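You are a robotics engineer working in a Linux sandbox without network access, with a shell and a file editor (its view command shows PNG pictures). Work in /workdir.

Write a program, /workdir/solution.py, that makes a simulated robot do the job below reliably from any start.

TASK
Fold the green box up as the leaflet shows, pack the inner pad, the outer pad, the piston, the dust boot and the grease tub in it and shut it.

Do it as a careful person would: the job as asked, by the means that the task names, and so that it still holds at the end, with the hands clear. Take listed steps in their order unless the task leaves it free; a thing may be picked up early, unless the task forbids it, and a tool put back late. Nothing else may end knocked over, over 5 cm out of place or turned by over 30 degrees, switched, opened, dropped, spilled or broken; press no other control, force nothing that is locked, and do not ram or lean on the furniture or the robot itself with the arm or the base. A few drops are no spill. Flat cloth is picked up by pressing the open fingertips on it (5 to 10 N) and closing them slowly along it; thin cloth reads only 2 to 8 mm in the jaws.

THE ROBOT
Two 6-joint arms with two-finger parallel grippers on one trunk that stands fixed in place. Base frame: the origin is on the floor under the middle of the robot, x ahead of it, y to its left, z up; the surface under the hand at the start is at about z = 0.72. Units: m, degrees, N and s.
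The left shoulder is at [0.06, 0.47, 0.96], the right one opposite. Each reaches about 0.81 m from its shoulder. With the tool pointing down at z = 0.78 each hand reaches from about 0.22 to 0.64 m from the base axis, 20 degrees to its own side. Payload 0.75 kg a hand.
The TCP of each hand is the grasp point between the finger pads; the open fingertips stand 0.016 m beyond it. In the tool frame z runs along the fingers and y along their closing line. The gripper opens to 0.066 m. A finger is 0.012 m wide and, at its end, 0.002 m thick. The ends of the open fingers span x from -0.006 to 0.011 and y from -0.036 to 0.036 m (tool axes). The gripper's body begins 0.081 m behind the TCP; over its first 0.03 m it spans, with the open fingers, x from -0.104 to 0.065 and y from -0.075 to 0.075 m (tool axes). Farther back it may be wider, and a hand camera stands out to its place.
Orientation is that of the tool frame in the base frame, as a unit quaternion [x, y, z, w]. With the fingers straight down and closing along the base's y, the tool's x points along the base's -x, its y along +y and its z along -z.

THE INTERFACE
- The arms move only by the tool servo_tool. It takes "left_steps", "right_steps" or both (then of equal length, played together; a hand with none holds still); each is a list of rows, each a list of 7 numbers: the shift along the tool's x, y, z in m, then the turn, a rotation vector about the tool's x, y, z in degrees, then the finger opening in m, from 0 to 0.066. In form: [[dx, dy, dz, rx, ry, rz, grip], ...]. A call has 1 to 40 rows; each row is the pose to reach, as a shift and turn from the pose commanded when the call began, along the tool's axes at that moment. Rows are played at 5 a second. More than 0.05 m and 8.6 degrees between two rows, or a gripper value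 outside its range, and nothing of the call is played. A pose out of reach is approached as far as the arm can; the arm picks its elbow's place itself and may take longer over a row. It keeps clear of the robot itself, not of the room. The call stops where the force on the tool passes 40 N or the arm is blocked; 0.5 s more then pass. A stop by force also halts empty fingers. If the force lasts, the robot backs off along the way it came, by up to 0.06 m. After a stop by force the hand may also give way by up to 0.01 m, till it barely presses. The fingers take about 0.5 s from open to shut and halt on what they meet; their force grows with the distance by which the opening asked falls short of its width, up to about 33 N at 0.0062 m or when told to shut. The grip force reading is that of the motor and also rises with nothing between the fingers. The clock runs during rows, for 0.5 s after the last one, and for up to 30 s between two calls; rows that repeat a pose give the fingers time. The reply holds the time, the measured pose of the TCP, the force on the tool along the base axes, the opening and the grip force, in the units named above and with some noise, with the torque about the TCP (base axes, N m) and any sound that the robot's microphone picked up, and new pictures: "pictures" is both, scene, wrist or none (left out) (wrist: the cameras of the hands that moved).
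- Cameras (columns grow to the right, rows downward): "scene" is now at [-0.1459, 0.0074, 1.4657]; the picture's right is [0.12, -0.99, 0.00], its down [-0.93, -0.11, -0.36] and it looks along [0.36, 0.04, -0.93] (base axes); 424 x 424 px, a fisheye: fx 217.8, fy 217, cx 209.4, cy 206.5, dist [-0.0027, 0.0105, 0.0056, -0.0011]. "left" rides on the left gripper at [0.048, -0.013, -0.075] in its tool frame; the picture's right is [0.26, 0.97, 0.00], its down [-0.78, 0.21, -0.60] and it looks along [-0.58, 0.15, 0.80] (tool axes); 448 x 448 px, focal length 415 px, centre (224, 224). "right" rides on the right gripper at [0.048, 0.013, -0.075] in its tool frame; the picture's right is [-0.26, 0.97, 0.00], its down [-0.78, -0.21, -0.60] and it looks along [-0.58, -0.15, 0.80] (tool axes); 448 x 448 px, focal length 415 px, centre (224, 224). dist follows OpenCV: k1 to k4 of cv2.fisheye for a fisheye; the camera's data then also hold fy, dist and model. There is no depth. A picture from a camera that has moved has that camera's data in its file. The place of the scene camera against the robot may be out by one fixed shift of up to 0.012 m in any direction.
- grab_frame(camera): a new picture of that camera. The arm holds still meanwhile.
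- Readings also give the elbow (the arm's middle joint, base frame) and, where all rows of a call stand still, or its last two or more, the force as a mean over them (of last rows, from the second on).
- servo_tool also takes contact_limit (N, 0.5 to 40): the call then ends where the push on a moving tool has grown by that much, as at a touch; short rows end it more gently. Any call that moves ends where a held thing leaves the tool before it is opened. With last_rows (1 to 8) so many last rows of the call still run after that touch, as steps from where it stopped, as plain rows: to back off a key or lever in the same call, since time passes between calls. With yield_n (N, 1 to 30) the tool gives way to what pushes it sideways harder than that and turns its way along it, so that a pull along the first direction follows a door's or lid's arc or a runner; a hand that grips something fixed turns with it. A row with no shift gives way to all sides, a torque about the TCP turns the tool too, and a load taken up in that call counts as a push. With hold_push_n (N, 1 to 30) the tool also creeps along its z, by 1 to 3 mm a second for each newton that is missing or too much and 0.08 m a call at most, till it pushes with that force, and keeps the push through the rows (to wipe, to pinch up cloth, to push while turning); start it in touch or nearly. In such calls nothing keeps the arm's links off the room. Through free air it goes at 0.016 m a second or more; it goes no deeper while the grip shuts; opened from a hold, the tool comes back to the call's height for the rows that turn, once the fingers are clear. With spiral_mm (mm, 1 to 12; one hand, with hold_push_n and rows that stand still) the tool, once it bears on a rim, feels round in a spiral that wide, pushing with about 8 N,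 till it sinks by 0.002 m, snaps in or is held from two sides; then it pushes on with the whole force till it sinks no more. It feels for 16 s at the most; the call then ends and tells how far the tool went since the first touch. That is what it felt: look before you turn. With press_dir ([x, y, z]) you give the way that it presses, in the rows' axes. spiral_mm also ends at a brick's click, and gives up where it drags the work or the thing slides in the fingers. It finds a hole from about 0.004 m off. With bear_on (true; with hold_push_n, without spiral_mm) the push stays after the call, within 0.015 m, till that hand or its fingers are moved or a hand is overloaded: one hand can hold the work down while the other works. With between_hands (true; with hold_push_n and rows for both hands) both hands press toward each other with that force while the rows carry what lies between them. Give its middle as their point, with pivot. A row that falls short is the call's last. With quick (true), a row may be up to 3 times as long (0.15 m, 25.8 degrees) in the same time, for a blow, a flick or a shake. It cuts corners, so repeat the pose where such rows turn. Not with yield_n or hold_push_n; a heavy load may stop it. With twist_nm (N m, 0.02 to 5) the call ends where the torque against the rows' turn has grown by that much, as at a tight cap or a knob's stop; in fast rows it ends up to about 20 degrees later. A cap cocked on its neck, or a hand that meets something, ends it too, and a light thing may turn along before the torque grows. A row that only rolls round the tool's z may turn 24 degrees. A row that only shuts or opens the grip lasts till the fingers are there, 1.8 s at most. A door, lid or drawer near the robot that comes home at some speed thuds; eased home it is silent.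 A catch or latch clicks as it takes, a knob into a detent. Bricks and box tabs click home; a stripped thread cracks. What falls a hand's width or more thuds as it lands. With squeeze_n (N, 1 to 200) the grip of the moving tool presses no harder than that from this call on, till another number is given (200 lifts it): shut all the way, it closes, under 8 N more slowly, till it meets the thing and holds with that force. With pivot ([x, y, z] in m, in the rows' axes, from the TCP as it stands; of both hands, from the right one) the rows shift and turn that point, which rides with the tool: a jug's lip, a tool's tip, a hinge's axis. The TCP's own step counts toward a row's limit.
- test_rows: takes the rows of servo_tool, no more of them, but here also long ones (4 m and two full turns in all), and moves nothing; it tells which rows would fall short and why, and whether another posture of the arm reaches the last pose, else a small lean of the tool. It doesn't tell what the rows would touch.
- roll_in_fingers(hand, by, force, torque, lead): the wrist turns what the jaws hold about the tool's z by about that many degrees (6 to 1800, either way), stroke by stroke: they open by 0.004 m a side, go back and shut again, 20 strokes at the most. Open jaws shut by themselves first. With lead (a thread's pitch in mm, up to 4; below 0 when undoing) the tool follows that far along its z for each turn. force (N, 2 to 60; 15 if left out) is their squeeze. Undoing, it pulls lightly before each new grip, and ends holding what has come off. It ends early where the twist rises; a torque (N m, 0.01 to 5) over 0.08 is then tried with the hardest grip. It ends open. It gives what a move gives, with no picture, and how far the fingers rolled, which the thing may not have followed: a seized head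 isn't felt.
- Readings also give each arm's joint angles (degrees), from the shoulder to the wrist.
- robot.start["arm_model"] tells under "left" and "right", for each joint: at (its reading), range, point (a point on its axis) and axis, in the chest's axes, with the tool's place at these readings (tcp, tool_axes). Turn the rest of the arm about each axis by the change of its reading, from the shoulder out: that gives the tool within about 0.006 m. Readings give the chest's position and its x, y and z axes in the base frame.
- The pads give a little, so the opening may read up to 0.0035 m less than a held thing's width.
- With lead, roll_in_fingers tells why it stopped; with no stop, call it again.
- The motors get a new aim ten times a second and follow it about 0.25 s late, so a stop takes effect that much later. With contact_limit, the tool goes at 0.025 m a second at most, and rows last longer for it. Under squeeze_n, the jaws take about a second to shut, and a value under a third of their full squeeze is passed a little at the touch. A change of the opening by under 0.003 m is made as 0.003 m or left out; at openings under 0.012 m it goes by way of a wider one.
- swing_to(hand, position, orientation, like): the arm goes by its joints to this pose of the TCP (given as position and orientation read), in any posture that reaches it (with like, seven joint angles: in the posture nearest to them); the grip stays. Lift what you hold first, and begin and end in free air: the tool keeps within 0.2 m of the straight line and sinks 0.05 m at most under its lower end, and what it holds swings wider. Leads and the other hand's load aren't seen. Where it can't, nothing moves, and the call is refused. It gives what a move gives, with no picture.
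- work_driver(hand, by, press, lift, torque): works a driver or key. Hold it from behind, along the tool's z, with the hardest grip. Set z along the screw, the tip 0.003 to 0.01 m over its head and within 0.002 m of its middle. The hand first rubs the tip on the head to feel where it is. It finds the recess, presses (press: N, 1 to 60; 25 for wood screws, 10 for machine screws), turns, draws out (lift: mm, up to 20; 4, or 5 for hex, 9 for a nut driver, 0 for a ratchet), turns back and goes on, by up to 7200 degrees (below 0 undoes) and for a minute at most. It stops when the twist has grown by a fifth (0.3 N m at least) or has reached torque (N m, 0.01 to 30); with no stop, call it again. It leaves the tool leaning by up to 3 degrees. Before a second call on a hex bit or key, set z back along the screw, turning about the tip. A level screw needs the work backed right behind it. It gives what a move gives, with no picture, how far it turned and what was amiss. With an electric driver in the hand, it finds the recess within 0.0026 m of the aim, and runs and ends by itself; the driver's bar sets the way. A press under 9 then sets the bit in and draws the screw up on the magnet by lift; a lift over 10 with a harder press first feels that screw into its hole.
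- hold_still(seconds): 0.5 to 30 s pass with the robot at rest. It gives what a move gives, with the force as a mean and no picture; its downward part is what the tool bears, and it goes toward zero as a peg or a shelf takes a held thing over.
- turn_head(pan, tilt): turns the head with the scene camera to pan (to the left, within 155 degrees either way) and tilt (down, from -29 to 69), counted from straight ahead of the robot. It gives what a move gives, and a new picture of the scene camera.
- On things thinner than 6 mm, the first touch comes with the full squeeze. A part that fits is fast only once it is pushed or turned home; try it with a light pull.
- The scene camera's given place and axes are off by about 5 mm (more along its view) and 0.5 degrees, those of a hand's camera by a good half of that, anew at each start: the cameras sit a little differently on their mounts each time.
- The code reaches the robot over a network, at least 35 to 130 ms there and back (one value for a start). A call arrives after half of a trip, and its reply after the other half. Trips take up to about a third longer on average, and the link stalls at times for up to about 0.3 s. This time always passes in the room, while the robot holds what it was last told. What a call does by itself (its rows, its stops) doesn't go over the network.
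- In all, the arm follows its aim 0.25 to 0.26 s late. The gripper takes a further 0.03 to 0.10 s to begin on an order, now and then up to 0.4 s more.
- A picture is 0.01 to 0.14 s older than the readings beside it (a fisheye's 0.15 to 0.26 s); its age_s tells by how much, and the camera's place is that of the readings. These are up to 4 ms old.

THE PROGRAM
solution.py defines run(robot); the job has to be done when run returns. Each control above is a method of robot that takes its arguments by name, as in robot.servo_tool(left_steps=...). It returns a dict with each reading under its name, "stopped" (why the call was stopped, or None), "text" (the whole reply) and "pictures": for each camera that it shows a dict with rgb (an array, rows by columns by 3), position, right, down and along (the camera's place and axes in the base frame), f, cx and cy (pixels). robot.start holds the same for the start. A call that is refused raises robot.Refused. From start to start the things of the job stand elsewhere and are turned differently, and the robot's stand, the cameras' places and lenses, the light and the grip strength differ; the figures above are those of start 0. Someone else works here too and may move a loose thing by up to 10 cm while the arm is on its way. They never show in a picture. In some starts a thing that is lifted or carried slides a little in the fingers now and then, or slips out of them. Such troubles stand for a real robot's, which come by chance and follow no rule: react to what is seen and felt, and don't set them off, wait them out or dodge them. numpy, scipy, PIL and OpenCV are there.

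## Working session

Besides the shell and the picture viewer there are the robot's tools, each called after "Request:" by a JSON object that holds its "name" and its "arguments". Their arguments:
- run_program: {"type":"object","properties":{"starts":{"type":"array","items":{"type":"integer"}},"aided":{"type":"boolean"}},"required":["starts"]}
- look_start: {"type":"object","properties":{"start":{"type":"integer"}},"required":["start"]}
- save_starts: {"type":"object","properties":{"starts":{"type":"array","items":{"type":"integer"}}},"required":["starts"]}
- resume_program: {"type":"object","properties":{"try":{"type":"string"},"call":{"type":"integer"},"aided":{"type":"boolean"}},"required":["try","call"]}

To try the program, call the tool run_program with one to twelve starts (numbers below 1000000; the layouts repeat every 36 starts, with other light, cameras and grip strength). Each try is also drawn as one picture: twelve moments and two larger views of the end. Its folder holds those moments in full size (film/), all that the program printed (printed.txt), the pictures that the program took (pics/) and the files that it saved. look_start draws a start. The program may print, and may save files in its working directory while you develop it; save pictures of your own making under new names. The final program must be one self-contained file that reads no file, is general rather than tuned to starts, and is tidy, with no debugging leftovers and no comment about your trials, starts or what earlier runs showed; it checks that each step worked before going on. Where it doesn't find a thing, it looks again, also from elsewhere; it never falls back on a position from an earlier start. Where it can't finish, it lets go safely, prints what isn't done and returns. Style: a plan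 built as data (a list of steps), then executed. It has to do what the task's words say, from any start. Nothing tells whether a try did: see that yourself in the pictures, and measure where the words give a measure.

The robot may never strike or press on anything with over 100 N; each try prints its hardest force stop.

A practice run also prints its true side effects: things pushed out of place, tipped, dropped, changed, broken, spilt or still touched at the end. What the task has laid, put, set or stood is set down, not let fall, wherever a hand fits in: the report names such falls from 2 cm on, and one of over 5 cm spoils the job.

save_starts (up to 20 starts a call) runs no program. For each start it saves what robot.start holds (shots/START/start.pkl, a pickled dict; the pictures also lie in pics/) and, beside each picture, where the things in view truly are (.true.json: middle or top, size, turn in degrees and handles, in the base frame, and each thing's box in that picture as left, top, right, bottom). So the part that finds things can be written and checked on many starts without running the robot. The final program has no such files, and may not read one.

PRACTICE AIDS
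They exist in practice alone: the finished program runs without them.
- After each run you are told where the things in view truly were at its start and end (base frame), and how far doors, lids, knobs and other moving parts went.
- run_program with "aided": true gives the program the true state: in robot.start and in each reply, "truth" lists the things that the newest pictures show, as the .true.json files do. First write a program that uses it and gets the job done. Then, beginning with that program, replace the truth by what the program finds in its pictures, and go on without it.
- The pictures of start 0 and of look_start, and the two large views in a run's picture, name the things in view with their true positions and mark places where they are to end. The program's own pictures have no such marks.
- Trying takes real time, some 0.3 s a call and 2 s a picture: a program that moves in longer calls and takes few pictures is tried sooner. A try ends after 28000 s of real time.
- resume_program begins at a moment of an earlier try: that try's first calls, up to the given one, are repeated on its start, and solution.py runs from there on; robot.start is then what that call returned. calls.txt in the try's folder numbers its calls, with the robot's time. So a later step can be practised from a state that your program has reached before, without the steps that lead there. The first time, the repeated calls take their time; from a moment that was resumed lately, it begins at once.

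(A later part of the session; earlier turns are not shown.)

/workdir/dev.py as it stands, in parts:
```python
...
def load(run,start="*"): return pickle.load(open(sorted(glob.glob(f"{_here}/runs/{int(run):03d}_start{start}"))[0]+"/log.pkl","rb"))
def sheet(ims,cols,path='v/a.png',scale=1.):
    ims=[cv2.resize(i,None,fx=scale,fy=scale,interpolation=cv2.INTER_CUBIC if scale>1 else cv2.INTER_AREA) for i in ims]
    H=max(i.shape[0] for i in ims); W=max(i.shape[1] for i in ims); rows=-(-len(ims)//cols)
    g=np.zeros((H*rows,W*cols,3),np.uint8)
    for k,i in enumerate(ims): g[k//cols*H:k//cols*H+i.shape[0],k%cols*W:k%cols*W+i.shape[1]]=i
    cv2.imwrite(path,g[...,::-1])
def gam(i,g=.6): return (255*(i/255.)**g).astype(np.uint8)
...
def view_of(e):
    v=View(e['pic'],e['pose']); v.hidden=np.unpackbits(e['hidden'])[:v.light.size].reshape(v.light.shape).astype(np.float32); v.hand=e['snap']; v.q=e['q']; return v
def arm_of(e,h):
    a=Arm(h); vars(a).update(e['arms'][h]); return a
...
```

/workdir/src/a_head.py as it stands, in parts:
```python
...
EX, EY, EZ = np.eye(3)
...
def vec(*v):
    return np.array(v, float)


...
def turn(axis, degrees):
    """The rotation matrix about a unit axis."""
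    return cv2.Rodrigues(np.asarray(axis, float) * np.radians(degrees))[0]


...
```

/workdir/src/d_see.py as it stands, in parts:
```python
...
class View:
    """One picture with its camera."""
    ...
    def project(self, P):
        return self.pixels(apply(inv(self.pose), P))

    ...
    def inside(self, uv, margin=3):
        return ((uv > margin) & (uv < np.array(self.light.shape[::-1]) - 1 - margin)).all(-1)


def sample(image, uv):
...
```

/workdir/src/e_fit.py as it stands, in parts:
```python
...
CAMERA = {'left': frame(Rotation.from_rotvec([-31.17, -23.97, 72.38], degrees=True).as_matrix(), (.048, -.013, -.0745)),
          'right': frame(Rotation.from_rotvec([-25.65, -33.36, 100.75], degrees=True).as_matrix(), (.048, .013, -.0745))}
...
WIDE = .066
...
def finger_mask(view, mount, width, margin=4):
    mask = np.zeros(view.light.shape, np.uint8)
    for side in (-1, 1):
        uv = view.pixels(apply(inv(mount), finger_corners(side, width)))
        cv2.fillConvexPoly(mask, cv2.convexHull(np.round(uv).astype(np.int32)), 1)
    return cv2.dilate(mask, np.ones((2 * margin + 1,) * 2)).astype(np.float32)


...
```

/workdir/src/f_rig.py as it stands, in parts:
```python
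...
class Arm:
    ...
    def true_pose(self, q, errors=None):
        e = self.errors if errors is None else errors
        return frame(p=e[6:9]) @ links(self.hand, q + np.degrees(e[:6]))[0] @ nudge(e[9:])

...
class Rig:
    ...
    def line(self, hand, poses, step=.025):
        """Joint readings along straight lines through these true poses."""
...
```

```bash
cd /workdir && cat src/o_front.py src/p_lid.py exp/d3.py exp/e4.py exp/e8.py exp/f1.py exp/g1.py
```

```text
# ---------------------------------------------------------------- raising the front wall and rolling the inner wall over
# The tool leans out over the front, so that its fingers are a ramp under the inner wall's edge.

INNER_HINGE, INNER_EDGE = -.1315, -.1763
FRONT_WALL = ('front', 'top', 'inner', 'floor', 'fearL', 'fearR')


def front_frames(front, top, inner):
    return panel_frames({'front': front, 'top': top, 'inner': inner})


def front_jaws(room, tip, tilt, lean, side, finger, width):
    """The tool's pose with its inner (1) or outer (-1) fingertip at a point of the box."""
    R = turn(EX, tilt)
    lowest = .0047 * abs(np.sin(np.radians(lean)))
    return room.box @ tool_pose(tip + R @ EZ * lowest, R @ turn(EY, lean) @ -EZ, side * R @ EY, side * finger, width)


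def under_edge(along, shape, overlap, slope):
    """Where a fingertip is that carries the inner wall's edge on a face rising at this slope, or pushes the wall once that is steeper."""
    T = front_frames(*shape)['inner']
    steep = np.radians(max(slope, sum(shape)))
    return apply(T, (along, INNER_EDGE, 0)) + overlap * vec(0, np.cos(steep), -np.sin(steep))


def scoop_stroke(room, along, lean, side, tilt=36, goal=80):
    """The outer fingertip gets under the edge and swings the front wall up."""
    def at(tip, push=(0, 0), step=.025):
        return Way(front_jaws(room, tip, tilt, lean, side, -1, .03), .03, room.box[:3, :3] @ (0, *push), step)

    slope, (start, top, inner) = 84 - tilt, (room.angles.get(name, 0.) for name in ('front', 'top', 'inner'))
    foot = under_edge(along, (start, top, inner), .013, slope)
    foot[2] = max(foot[2], .004)
    arc = [under_edge(along, (front, min(26, top + .5 * (front - start)), inner + min(6, .3 * (front - start))), .013, slope) for front in np.linspace(start + 5, goal, 9)]
    stroke = [at(foot + (0, -.025, .07)), at(foot + (0, -.025, .01)), at(foot - EY * .025, step=.005), at(foot, step=.006)]
    stroke += [at(tip, (2, 1), .012) for tip in arc]
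    rest = under_edge(along, (set_of(goal) - 8, top, inner), .005, slope)
    return stroke + [at(tip, step=.02) for tip in arc[-2:3:-1]] + [at(rest), at(rest + (0, -.025, .01)), at(rest + (0, -.03, .05))]


def roll_stroke(room, along, lean, side):
    """The inner fingertip stands the front wall up, wipes the inner wall over and down until its tabs meet the floor,
    and lands on the floor before it. The outer finger backs the front wall."""
    def at(front, top, inner, reach, push, shift=(0, 0, 0), step=.01):
        angle = front + top + inner
        tilt = np.interp(angle, (170, 205, 240), (35, 8, -12))
        tip = under_edge(along, (front, top, inner), INNER_HINGE - INNER_EDGE - reach, 113 - tilt) + shift
        tip = tip - turn(EX, tilt)[:, 1] * np.interp(angle, (150, 200), (.002, 0))
        width = np.clip(backed(tip, tilt) + np.interp(angle, (190, 215), (.008, 0)), .018, WIDE - .002)
        return Way(front_jaws(room, tip, tilt, lean, side, 1, width), width, room.box[:3, :3] @ (0, *push), step)

    front, top, inner = (room.angles[name] for name in ('front', 'top', 'inner'))
    stroke = [at(front, top, inner, .025, (0, 0), shift, .025) for shift in ((0, -.05, .04), (0, -.025, 0))]
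    stroke += [at(max(front, angle), top + more, inner + more, .02, (more * .5, 0)) for angle, more in ((0, 0), (50, 2), (66, 4), (80, 5), (89, 7))]
    stroke += [at(90, max(top + 7, shape[0]), max(inner + 7, shape[1]), reach, push) for *shape, reach, push in (
        (42, 15, .022, (5, -3)), (62, 17, .025, (3, -6)), (82, 20, .028, (1, -8)), (96, 26, .031, (2, -7)), (98, 40, .035, (3, -5)),
        (98, 52, .04, (4, -3)), (98, 59, .047, (4, -3)))]
    return stroke


def backed(tip, tilt):
    """The opening at which the outer finger touches the upright front wall, with the inner fingertip at a point."""
    _, closing, up = turn(EX, tilt).T
    corner = vec(0, -.078, .0497) - tip
    by_tip = (tip[1] + .078) / closing[1]
    return max(by_tip, -np.dot(corner, closing) - .1 * max(0, np.dot(corner, up))) if np.dot(corner, up) > 0 else by_tip


def seat_way(room, along, lean, side, tilt, push):
    """The fingers squeeze the inner wall home."""
    tip = vec(along, -.066, .004)
    width = backed(tip, tilt)
    return Way(front_jaws(room, tip, tilt, lean, side, 1, width), 0., room.box[:3, :3] @ (0, *push), .005, width, 5)


def front_options(stroke_of, room):
    return [(abs(lean) / 20 + abs(along) * 10, stroke_of(room, along, lean, side)) for along in (0, -.02, .02) for lean in LEANS[:7] for side in (1, -1)]


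def lift_front(room, hand):
    """Takes the inner wall's edge off the table; the bend goes into the crease behind it."""
    crease = room.box @ frame(p=(0, -.0034, 0)) @ crease_axes('top', 0)
    options = [(abs(lean) / 8, rub_stroke(crease, .0482, crease_size('inner')[1], lean, side)) for lean in LEANS[:5] for side in (1, -1)]
    play(room, hand, room.best(hand, options, FRONT_WALL, 'inner wall'))
    room.angles.update(top=16, inner=3)


def raise_front(room, hand):
    stroke = room.best(hand, front_options(scoop_stroke, room), FRONT_WALL, 'front wall')
    room.travel(hand, stroke[0].pose, stroke[0].grip)
    room.rig.follow(hand, stroke[:2])
    room.rig.settle(hand)
    for a, b in ((2, 13), (13, 99)): room.rig.follow(hand, stroke[a:b]); sync(room.rig, room, 'scoop', hand)  # DEV
    room.angles.update(front=35, top=15, inner=3)


def roll_over(room, hand):
    rig = room.rig
    options = [(abs(lean) / 20 + abs(along) * 10, roll_stroke(room, along, lean, side) + [seat_way(room, along, lean, side, tilt, (2, -3)) for tilt in (-12, -5)])
               for along in (0, -.02, .02) for lean in LEANS[:7] for side in (1, -1)]
    stroke = room.best(hand, options, FRONT_WALL, 'roll')
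    room.travel(hand, stroke[0].pose, stroke[0].grip)
    for a, b in ((1, 7), (7, 9), (9, 11), (11, 13), (13, 14), (14, 15)): rig.follow(hand, stroke[a:b], squeeze_n=200); sync(rig, room, 'roll', hand)  # DEV
    for k in range(3): rig.wait(3); sync(rig, room, 'wait', hand)
    rig.follow(hand, stroke[15:]); sync(rig, room, 'turn', hand)
    rig.wait(4); sync(rig, room, 'wait', hand)
    pose = stroke[-1].pose
    rig.follow(hand, [Way(pose, .035, wait=2), Way(raised(pose, .1), .035)])
    room.angles.update(front=90, top=90, inner=90)
# ---------------------------------------------------------------- shutting the lid
# One hand takes the lid over with shut fingers. The other holds the tray down, and later steers the flap in.

LID_HINGE, FLAP_HINGE, FLAP_EDGE = .1247, .2678, .3072
LID = ('back', 'lid', 'flap', 'wingL', 'wingR')


def lid_point(along, distance, swing):
    """A point of the lid's outer face; the back wall takes the first 90 degrees of the swing, and the lid's crease the rest."""
    return apply(panel_frames({'back': min(swing, 90), 'lid': max(swing - 90, 0)})['lid'], (along, LID_HINGE + distance, 0))


def shut_fingers(room, point, R, toward):
    """The tool's pose with the fingertips' foremost corner, in a direction, at a point of the box."""
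    ends = np.vstack([finger_end(0) * (1, s, 1) for s in (1, -1)]) @ R.T
    foremost = ends[ends @ toward > (ends @ toward).max() - .001].mean(0)
    return room.box @ frame(R, point - foremost * (0, 1, 1) - R @ TIP)


def lid_finger(room, point, tilt, lean, side, toward, force, step=.012, wait=0):
    R = tool_pose(np.zeros(3), turn(EY, lean) @ turn(EX, -tilt) @ -EZ, side * EX)[:3, :3]
    return Way(shut_fingers(room, point, R, toward), 0., room.box[:3, :3] @ toward * force, step, wait=wait)


def lid_lift_stroke(room, along, lean, side, goal=56):
    """The fingers' side bears on the corner between lid and flap and takes it up by friction, so that it stays off the table."""
    def at(swing, force, shift=(0, 0, 0), step=.012):
        return lid_finger(room, lid_point(along, FLAP_HINGE - LID_HINGE, swing) + (0, .0015, .001) + shift, 28, lean, side, -EY, force, step)

    stroke = [at(0, 0, (0, .035, .06), .025), at(0, 0, (0, .035, .005), .025), at(0, 4, step=.008)]
    stroke += [at(swing, np.interp(swing, (0, 20, 45), (7, 5.5, 3))) for swing in np.linspace(0, goal, 9)]
    return stroke + [at(swing, 1, step=.02) for swing in (42, 30)] + [at(18, 0, (0, .01, 0)), at(18, 0, (0, .04, 0), .025)]


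def swing_stroke(room, along, lean, side):
    """The fingers get under the lid and take it over, always drawing it outward a little, so that the back wall stands up first.
    In three parts: up to where the tray must be let go, down to where the flap is steered, and home."""
    def at(swing, distance, force, step=.012, wait=0, shift=(0, 0, 0)):
        tilt = np.interp(swing, (55, 110), (50, 28))
        return lid_finger(room, lid_point(along, distance, swing) + shift, tilt, lean, side, turn(EX, max(swing, 60)) @ EZ, force, step, wait)

    up = [at(9, .125, 0, .025, shift=(0, .065, .03)), at(9, .125, 0, .025, shift=(0, .05, 0))]
    up += [at(swing, np.interp(swing, (9, 55, 90), (.124, .118, .124)), np.interp(swing, (20, 60), (0, 1.5))) for swing in (9, 20, 30, 40, 50, 60, 70, 80, 90)]
    up += [at(100, .126, 2, wait=5), at(112, .128, 2), at(122, .09, 3), at(130, .05, 4.5), at(143, .052, 4.5)]
    down = [at(158, .055, 3.5, .005, 2)]
    home = [at(165, .057, 10, .003), at(172, .058, 14, .003, 2), at(180, .06, 16, .004, 3)]
    return up, down, home + [Way(raised(home[-1].pose, .06), 0.)]


def lid_options(stroke_of, room):
    return [(abs(lean) / 15 + abs(along) * 10, stroke_of(room, along, lean, side)) for along in (0, -.03) for lean in LEANS[:5] for side in (1, -1)]


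def steer_stroke(room, along, lean, side, swing=158.):
    """The fingers' side pushes the flap's edge in until it hangs over the tray, stays while the lid comes down, and leaves."""
    R = tool_pose(np.zeros(3), turn(EY, lean) @ turn(EX, 24 - 3 * side) @ -EZ, side * EX)[:3, :3]

    def at(y, z, force=0., step=.025):
        return Way(shut_fingers(room, vec(along, y, z), R, EY), 0., room.box[:3, :3] @ EY * force, step)

    return [at(-.108, .068), at(-.085, .066, 0, .008), at(-.072, .061, 4, .005), at(-.059, .057, 6, .005)], [at(-.085, .06, 0, .01), at(-.11, .11)]


def ridge_stroke(room, along, lean, side):
    """Shut fingers press the front wall down, and lean out of the flap's way."""
    def at(shift, force=(0, 0, 0), step=.025):
        way = lid_finger(room, vec(along, -.0735, .052) + shift, -45, lean, side, -EZ, 0, step)
        way.force = room.box[:3, :3] @ force
        return way

    return [at((0, -.03, .06)), at((0, 0, .008))], [at((0, 0, 0), step=.004), at((0, 0, 0), (0, 0, -18)), at((0, 0, 0), (0, 5, -18))], [at((0, 0, 0)), at((0, -.035, .015), step=.012)]


def shut_lid(room, hand='left'):
    rig, helper = room.rig, OTHER[hand]
    toward, press, leave = room.best(helper, lid_options(ridge_stroke, room), FRONT_WALL, 'front wall')
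    room.travel(helper, toward[0].pose, 0.)
    rig.follow(helper, toward[1:])
    rig.settle(helper)
    rig.follow(helper, press); sync(rig, room, 'ridge', helper)  # DEV
    lift = room.best(hand, lid_options(lid_lift_stroke, room), LID, 'lid')
    room.travel(hand, lift[0].pose, 0.)
    for a, b in ((1, 8), (8, 12), (12, 99)): rig.follow(hand, lift[a:b]); sync(rig, room, 'lift', hand)  # DEV
    room.angles.update(back=16, lid=3)
    swings = [(cost, parts) for cost, parts in lid_options(swing_stroke, room) if min(slack(rig.arm[hand].joints(way.pose)) for way in sum(parts, [])) > 8]
    up = room.best(hand, [(cost, parts[0]) for cost, parts in swings], LID, 'lid')
    down, home = next(parts[1:] for _, parts in swings if parts[0] is up)
    room.travel(hand, up[0].pose, 0.)
    for a, b in ((1, 7), (7, 13), (13, 14), (14, 99)): rig.follow(hand, up[a:b]); sync(rig, room, 'up', hand)  # DEV
    rig.follow(helper, leave); sync(rig, room, 'left', helper)  # DEV
    rig.follow(hand, down); sync(rig, room, 'down', hand)  # DEV
    room.angles.update(back=90, lid=68)
    steer, away = room.best(helper, [(abs(lean) / 15 + abs(side - np.sign(rig.arm[helper].aim[:3, 1] @ room.box[:3, 0])), steer_stroke(room, 0, lean, side)) for lean in LEANS[:5] for side in (1, -1)], LID + FRONT_WALL, 'flap')
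    rig.follow(helper, steer[:1])
    rig.settle(helper)
    for k in (1, 2, 3): rig.follow(helper, steer[k:k + 1]); sync(rig, room, 'steer', helper)  # DEV
    for k in (0, 1): rig.follow(hand, home[k:k + 1]); sync(rig, room, 'home', hand)  # DEV
    rig.follow(helper, away); sync(rig, room, 'away', helper)  # DEV
    for k in (2, 3): rig.follow(hand, home[k:k + 1]); sync(rig, room, 'home', hand)  # DEV
def run(robot):
    rig, room = lab(robot)
    try:
        move(rig, room, 'right', (.37, .10))
        hold(room, 'right', 'floor', [(-.04, -.055)], -EY)
        fold(rig, room, 'left', 'sideR', (-.05, -.03), 154, 9, 89); free(room, 'right')
        move(rig, room, 'right', (.415, .08))
        hold(room, 'right', 'floor', [(.02, -.05)], -EY)
        fold(rig, room, 'left', 'sideL', (.05, .03), 154, 9, 89); free(room, 'right')
        move(rig, room, 'right', (.43, .05))
        ear(rig, room, 'right', 'bearL')
        ear(rig, room, 'left', 'fearL'); upright(rig, room, 'left', 'sideL')
        move(rig, room, 'right', (.345, .01))
        ear(rig, room, 'right', 'bearR')
        ear(rig, room, 'left', 'fearR'); upright(rig, room, 'left', 'sideR')
        move(rig, room, 'left', (.39, .01)); hold(room, 'left', 'floor', [(0, .055), (0, .04)], EY, lean=34)
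        lift_front(room, 'right'); cheat(rig, room, 'right'); sync(rig, room, 'SET')
        raise_front(room, 'right'); cheat(rig, room, 'right'); sync(rig, room, 'SET')
        roll_over(room, 'right'); cheat(rig, room, 'right'); sync(rig, room, 'SET')
    except Trouble as e: print('TROUBLE', e)
    finally:
        save(rig)
def run(robot):
    rig, room = lab(robot)
    try:
        raise_front(room, 'right'); cheat(rig, room, 'right'); sync(rig, room, 'SET')
        roll_over(room, 'right'); cheat(rig, room, 'right'); sync(rig, room, 'SET')
    except Trouble as e: print('TROUBLE', e)
    finally:
        save(rig)
def run(robot):
    rig, room = lab(robot)
    try:
        hand = 'right'
        def at(z, w, side, tilt=-3): return room.box @ tool_pose((0, -.0733, z), turn(EX, tilt) @ -EZ, side * EY)
        opts = [(0, [Way(at(.09, .03, s), .03), Way(at(.02, .03, s), .03), Way(at(.02, .03, s), 0., wait=5, width=.009)]) for s in (1, -1)]
        stroke = room.best(hand, opts, FRONT_WALL, 'front')
        room.travel(hand, stroke[0].pose, .03); rig.follow(hand, stroke[1:2]); rig.settle(hand)
        P = stroke[1].pose
        rig.follow(hand, stroke[2:], squeeze_n=7); sync(rig, room, 'light', hand)
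        rig.wait(3); sync(rig, room, 'wait', hand)
        for f in (8, 16):
            rig.follow(hand, [Way(P, 0., -EZ * f, wait=5)]); sync(rig, room, 'down', hand)
        rig.follow(hand, [Way(P, 0., wait=5)], squeeze_n=14); sync(rig, room, 'firm', hand)
        for f in (12, 24):
            rig.follow(hand, [Way(P, 0., -EZ * f, wait=5)]); sync(rig, room, 'down', hand)
        rig.follow(hand, [Way(rig.arm[hand].pose, .03, wait=2), Way(stroke[0].pose, .03)], squeeze_n=200)
        cheat(rig, room, 'right'); sync(rig, room, 'SET')
    except Trouble as e: print('TROUBLE', e)
    finally:
        save(rig)
def run(robot):
    rig, room = lab(robot)
    try:
        free(room, 'left')
        move(rig, room, 'right', (.402, -.1))
        for name, spots, alongs, goal, linger, least in (('wingL', [(.04,.18),(0,.18)], (.03,.015), 152, 9, 80), ('wingR', [(-.04,.185),(0,.185)], (-.03,-.015), 152, 9, 80), ('flap', [(-.06,.185),(-.03,.185)], (.06,.03), 125, 0, 40)):
            crease(rig, room, 'right', 'lid', spots, -EY, name, alongs, goal, linger, least)
            free(room, 'right'); cheat(rig, room); sync(rig, room, 'free')
    except Trouble as e: print('TROUBLE', e)
    finally:
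        save(rig)
def run(robot):
    rig, room = lab(robot)
    try:
        cheat(rig, room); room.angles.update(back=0., lid=0.)
        shut_lid(room)
        for k in range(3): rig.wait(4); cheat(rig, room); sync(rig, room, 'wait')
        for h in HANDS: rig.look(h); room.park(h)
        cheat(rig, room); sync(rig, room, 'END')
    except Trouble as e: print('TROUBLE', e)
    finally:
        save(rig)
```

```bash
cd /workdir && cat >> dev.py <<'E'
def shot(s):
    d=pickle.load(open(f'{_here}/shots/{s}/start.pkl','rb')); T={}
    for f in glob.glob(f'{_here}/shots/{s}/pics/*.true.json'):
        T.update({t['name']:t for t in json.load(open(f))['things']})
    V={}
    for c,p in d['pictures'].items():
        v=V[c]=View(p); v.hand=c
        if c!='scene': v.hidden=finger_mask(v,CAMERA[c],WIDE,14)
    return V,T
def snaps(run,s='*'):
    L=load(run,s); E=[e for e in L if 'snap' in e]; last=[e for e in L if 'reply' in e][-1]; T={}; V=[]
    for e in E:
        v=view_of(e); v.truth={t['name']:t for t in e['truth'] or []}; T.update(v.truth)
        if e['snap']!='scene':
            a=arm_of(last,e['snap']); v.pose=a.true_pose(e['q'])@a.mount
        V.append(v)
    return V,T
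def rectify(v,c,half,z,cell=.001,yaw=0):
    g=np.arange(-half,half,cell); x,y=np.meshgrid(g,g); R=turn(EZ,yaw)
    P=np.stack([x,y,0*x],-1)@R.T+(c[0],c[1],z)
    return np.clip(sample(v.rgb,v.project(P)),0,255).astype(np.uint8)
E
cat > /tmp/s2.py <<'E'
import sys; sys.path.insert(0,'/workdir')
from dev import *
P=['inner pad','outer pad','piston','dust boot','grease tub']
rows=[]
S=[snaps(64,s) for s in (0,21,7,29)]
for n in P:
    ims=[]
    for V,T in S:
        t=T[n]; k=0
        for v in V[::-1]:
            uv=v.project(vec(*t['centre']))
            if v.hand!='scene' and v.inside(uv,40) and sample(v.hidden,uv[None])[0]<.5 and k<3:
                ims.append(rectify(v,t['centre'],.055,t['foot_top_z'][1],.00085,t['yaw'] if 'pad' in n else 0)); k+=1
    rows+=(ims+[ims[0]*0]*12)[:12]
sheet(rows,12)
E
python3 /tmp/s2.py
```

```text
(no output)
```

View /workdir/v/a.png

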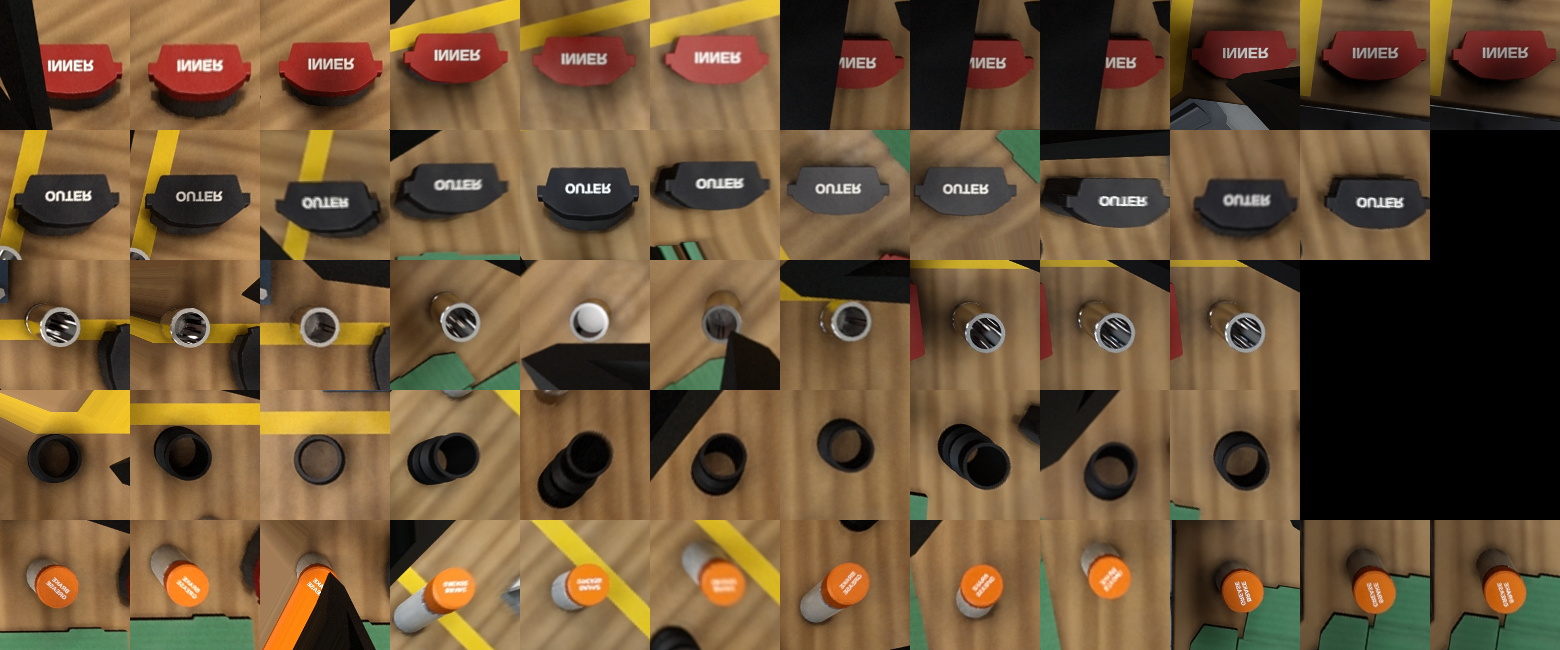

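```bash
cd /workdir && cat > /tmp/s3.py <<'E'
import sys; sys.path.insert(0,'/workdir')
from dev import *
ims=[]
for s in range(36):
    V,T=shot(s); v=V['scene']
    xs=np.arange(.8,.15,-.004); ys=np.arange(.55,-.55,-.004); y,x=np.meshgrid(ys,xs)
    im=np.clip(sample(v.rgb,v.project(np.stack([x,y,0*x+.72],-1))),0,255).astype(np.uint8).copy()
    for yy in (0,-.2,-.3): cv2.line(im,(int((.55-yy)/.004),0),(int((.55-yy)/.004),8),(255,0,255),1)
    for xx in (.4,.6): cv2.line(im,(0,int((.8-xx)/.004)),(8,int((.8-xx)/.004)),(255,0,255),1)
    cv2.putText(im,str(s),(10,20),0,.6,(255,0,0),2); ims.append(im)
    print(s,{k:T[k]['centre'][:2] for k in T if k in('coolant outlet','leaflet') or 'hous' in k},end='; ')
sheet(ims,6)
E
python3 /tmp/s3.py
```

```text
0 {'coolant outlet': [0.283, -0.273]}; 1 {'leaflet': [0.707, 0.08]}; 2 {}; 3 {'coolant outlet': [0.283, -0.373]}; 4 {'coolant outlet': [0.283, -0.273]}; 5 {'coolant outlet': [0.283, -0.273]}; 6 {'coolant outlet': [0.283, -0.373]}; 7 {'coolant outlet': [0.233, -0.323]}; 8 {}; 9 {}; 10 {'coolant outlet': [0.283, -0.273]}; 11 {'coolant outlet': [0.283, -0.373]}; 12 {'coolant outlet': [0.283, -0.323]}; 13 {'coolant outlet': [0.283, -0.273]}; 14 {}; 15 {'coolant outlet': [0.283, -0.273]}; 16 {}; 17 {'coolant outlet': [0.283, -0.273]}; 18 {'coolant outlet': [0.283, -0.273]}; 19 {'leaflet': [0.687, -0.483]}; 20 {}; 21 {'leaflet': [0.513, 0.493]}; 22 {'coolant outlet': [0.283, -0.373]}; 23 {'coolant outlet': [0.283, -0.323]}; 24 {'coolant outlet': [0.283, -0.273]}; 25 {'coolant outlet': [0.283, -0.323]}; 26 {'coolant outlet': [0.283, -0.373], 'leaflet': [0.736, -0.533]}; 27 {'coolant outlet': [0.283, -0.273]}; 28 {'coolant outlet': [0.283, -0.273]}; 29 {}; 30 {}; 31 {'leaflet': [0.609, 0.416]}; 32 {}; 33 {'coolant outlet': [0.283,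 -0.273]}; 34 {}; 35 {}; 
```

View /workdir/v/a.png

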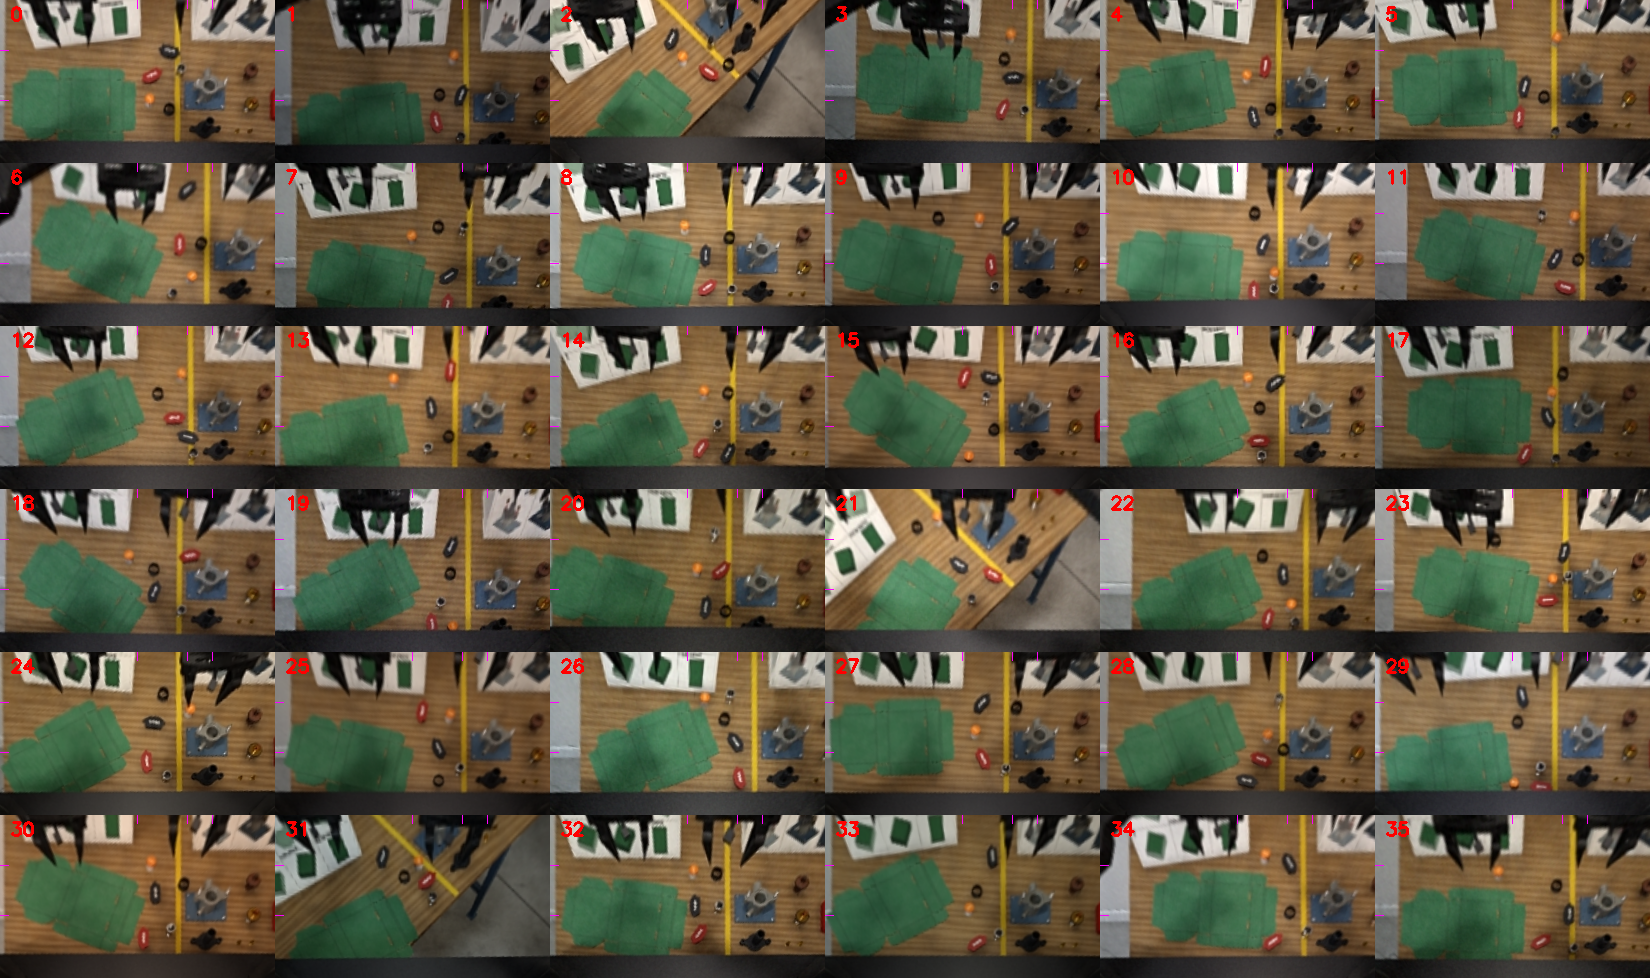

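```bash
cd /workdir && cat > /tmp/s4.py <<'E'
import sys; sys.path.insert(0,'/workdir')
from dev import *
# chroma statistics
pts={'wood':None}
for s in (0,21,7,29):
    V,T=snaps(64,s)
    for v in V[5:13]:
        r,g,b=cv2.split(cv2.GaussianBlur(v.rgb,(0,0),1)+4)
        a,c=np.log(r/g),np.log(g/b)
        w=(a>.15)&(a<.6)&(c>.25)&(c<.9)&(v.hidden<.5)
        o=f'{s} {v.hand:5s} wood a %s b %s L %s'%(np.percentile(a[w],[2,50,98]).round(2),np.percentile(c[w],[2,50,98]).round(2),np.percentile(v.light[w],[2,50,98]).round())
        for n,off in (('inner pad',(.022,.008)),('outer pad',(.022,.008)),('grease tub',(0,0)),('piston',(0,0))):
            t=T[n]; g_=np.arange(-.012,.0121,.002); x,y=np.meshgrid(g_,g_)
            uv=v.project(np.stack([x+t['centre'][0],y+t['centre'][1],0*x+t['foot_top_z'][1]],-1))
            if v.hand!='scene' and v.inside(uv).all() and sample(v.hidden,uv).max()<.5: o+=f' | {n[:5]} %.2f %.2f %d'%(np.median(sample(a,uv)),np.median(sample(c,uv)),np.median(sample(v.light,uv)))
        print(o)
E
python3 /tmp/s4.py
```

```text
0 right wood a [0.2  0.27 0.33] b [0.33 0.43 0.5 ] L [ 67. 105. 129.]
0 scene wood a [0.2  0.27 0.44] b [0.27 0.4  0.71] L [ 55. 100. 123.]
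0 scene wood a [0.19 0.27 0.44] b [0.27 0.4  0.73] L [ 54.  99. 122.]
0 right wood a [0.21 0.26 0.34] b [0.28 0.39 0.66] L [ 61. 121. 153.] | inner 0.76 0.10 106 | outer 0.05 0.01 57 | greas 0.58 0.99 141 | pisto 0.12 0.09 74
0 right wood a [0.21 0.26 0.37] b [0.27 0.37 0.58] L [ 42. 107. 154.] | inner 0.93 0.10 87 | greas 0.27 0.25 194
0 right wood a [0.23 0.3  0.45] b [0.29 0.42 0.55] L [ 37.  82. 125.]
0 right wood a [0.22 0.26 0.47] b [0.28 0.37 0.5 ] L [ 59. 117. 145.]
0 left  wood a [0.19 0.22 0.28] b [0.33 0.38 0.5 ] L [ 67. 105. 130.] | outer 0.01 0.01 60
21 right wood a [0.18 0.24 0.31] b [0.31 0.42 0.52] L [ 20.  97. 128.]
21 scene wood a [0.19 0.26 0.39] b [0.27 0.42 0.75] L [ 57. 111. 138.]
21 scene wood a [0.19 0.26 0.42] b [0.27 0.42 0.74] L [ 46. 109. 135.]
21 right wood a [0.18 0.23 0.3 ] b [0.27 0.38 0.62] L [ 60. 117. 142.] | inner 0.68 0.06 112 | outer 0.00 -0.02 62 | greas 0.54 0.80 135 | pisto 0.09 0.07 66
21 right wood a [0.18 0.22 0.32] b [0.27 0.35 0.55] L [ 63. 112. 151.] | inner 0.80 0.08 76
21 right wood a [0.22 0.26 0.4 ] b [0.27 0.41 0.57] L [ 17.  95. 126.]
21 right wood a [0.21 0.25 0.39] b [0.34 0.41 0.63] L [ 44. 101. 126.]
21 left  wood a [0.15 0.19 0.26] b [0.26 0.33 0.49] L [ 67. 119. 145.] | outer -0.03 -0.06 78 | greas 0.54 1.13 136
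7 right wood a [0.18 0.23 0.28] b [0.33 0.41 0.48] L [ 64. 100. 123.]
7 scene wood a [0.18 0.26 0.43] b [0.28 0.43 0.73] L [ 41.  87. 109.]
7 scene wood a [0.18 0.26 0.42] b [0.27 0.43 0.71] L [ 42.  85. 106.]
7 right wood a [0.19 0.25 0.31] b [0.29 0.41 0.55] L [ 50. 100. 131.] | outer 0.01 -0.01 76 | greas 0.53 0.81 135 | pisto 0.06 0.06 57
7 right wood a [0.18 0.26 0.39] b [0.26 0.4  0.65] L [ 11.  81. 126.] | inner 0.90 0.11 62 | outer 0.02 -0.00 84
7 right wood a [0.2  0.28 0.45] b [0.29 0.44 0.61] L [ 10.  64. 105.]
7 right wood a [0.2  0.24 0.29] b [0.29 0.37 0.52] L [ 59.  93. 119.]
7 left  wood a [0.23 0.28 0.35] b [0.35 0.42 0.56] L [ 55.  99. 124.] | greas 0.62 0.95 123
29 right wood a [0.17 0.21 0.25] b [0.3  0.36 0.41] L [ 64. 111. 130.]
29 scene wood a [0.18 0.23 0.39] b [0.27 0.35 0.7 ] L [ 59. 106. 128.]
29 scene wood a [0.18 0.22 0.39] b [0.27 0.35 0.7 ] L [ 63. 109. 131.]
29 right wood a [0.18 0.21 0.28] b [0.26 0.34 0.57] L [ 62. 108. 131.] | outer -0.01 -0.06 50
29 right wood a [0.17 0.22 0.3 ] b [0.25 0.32 0.6 ] L [ 50.  98. 134.] | inner 0.95 0.07 64 | greas 0.54 0.71 101 | pisto 0.04 -0.01 117
29 right wood a [0.19 0.26 0.45] b [0.27 0.37 0.47] L [ 43.  79. 120.]
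29 right wood a [0.18 0.22 0.42] b [0.26 0.32 0.44] L [ 63. 113. 139.]
29 left  wood a [0.2  0.24 0.29] b [0.29 0.34 0.44] L [ 55. 101. 133.] | outer 0.02 -0.04 48
```

```bash
cd /workdir && cat > /tmp/s5.py <<'E'
import sys; sys.path.insert(0,'/workdir')
from dev import *
V,T=snaps(64,0); ims=[]
def grid(im,half,cell):
    im=gam(im,.7).copy()
    for k in np.arange(-half,half,.01):
        p=int(round((k+half)/cell)); im[p,::4]=(0,255,255); im[::4,p]=(0,255,255)
    return im
for n,k in (('inner pad',13),('dust boot',9),('piston',15),('grease tub',17)):
    t=T[n]; half=.05 if 'pad' in n else .03
    ims.append(grid(rectify(V[k],t['centre'],half,t['foot_top_z'][1],.00015,t['yaw'] if 'pad' in n else 0),half,.00015))
im=np.zeros((667,667+3*400,3),np.uint8); im[:,:667]=ims[0][:667,:667]
for i in (1,2,3): im[:400,667+400*(i-1):667+400*i]=ims[i][:400,:400]
V,T=snaps(64,29); im[400:,667:667+267]=cv2.resize(gam(V[16].rgb[170:290,170:300].astype(np.uint8),.45),(267,267),interpolation=cv2.INTER_CUBIC)
im[400:,1000:1267]=cv2.resize(gam(V[16].rgb[220:340,30:150].astype(np.uint8),.45),(267,267),interpolation=cv2.INTER_CUBIC)
sheet([im],1,scale=.85)
E
python3 /tmp/s5.py
```

```text
(no output)
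```

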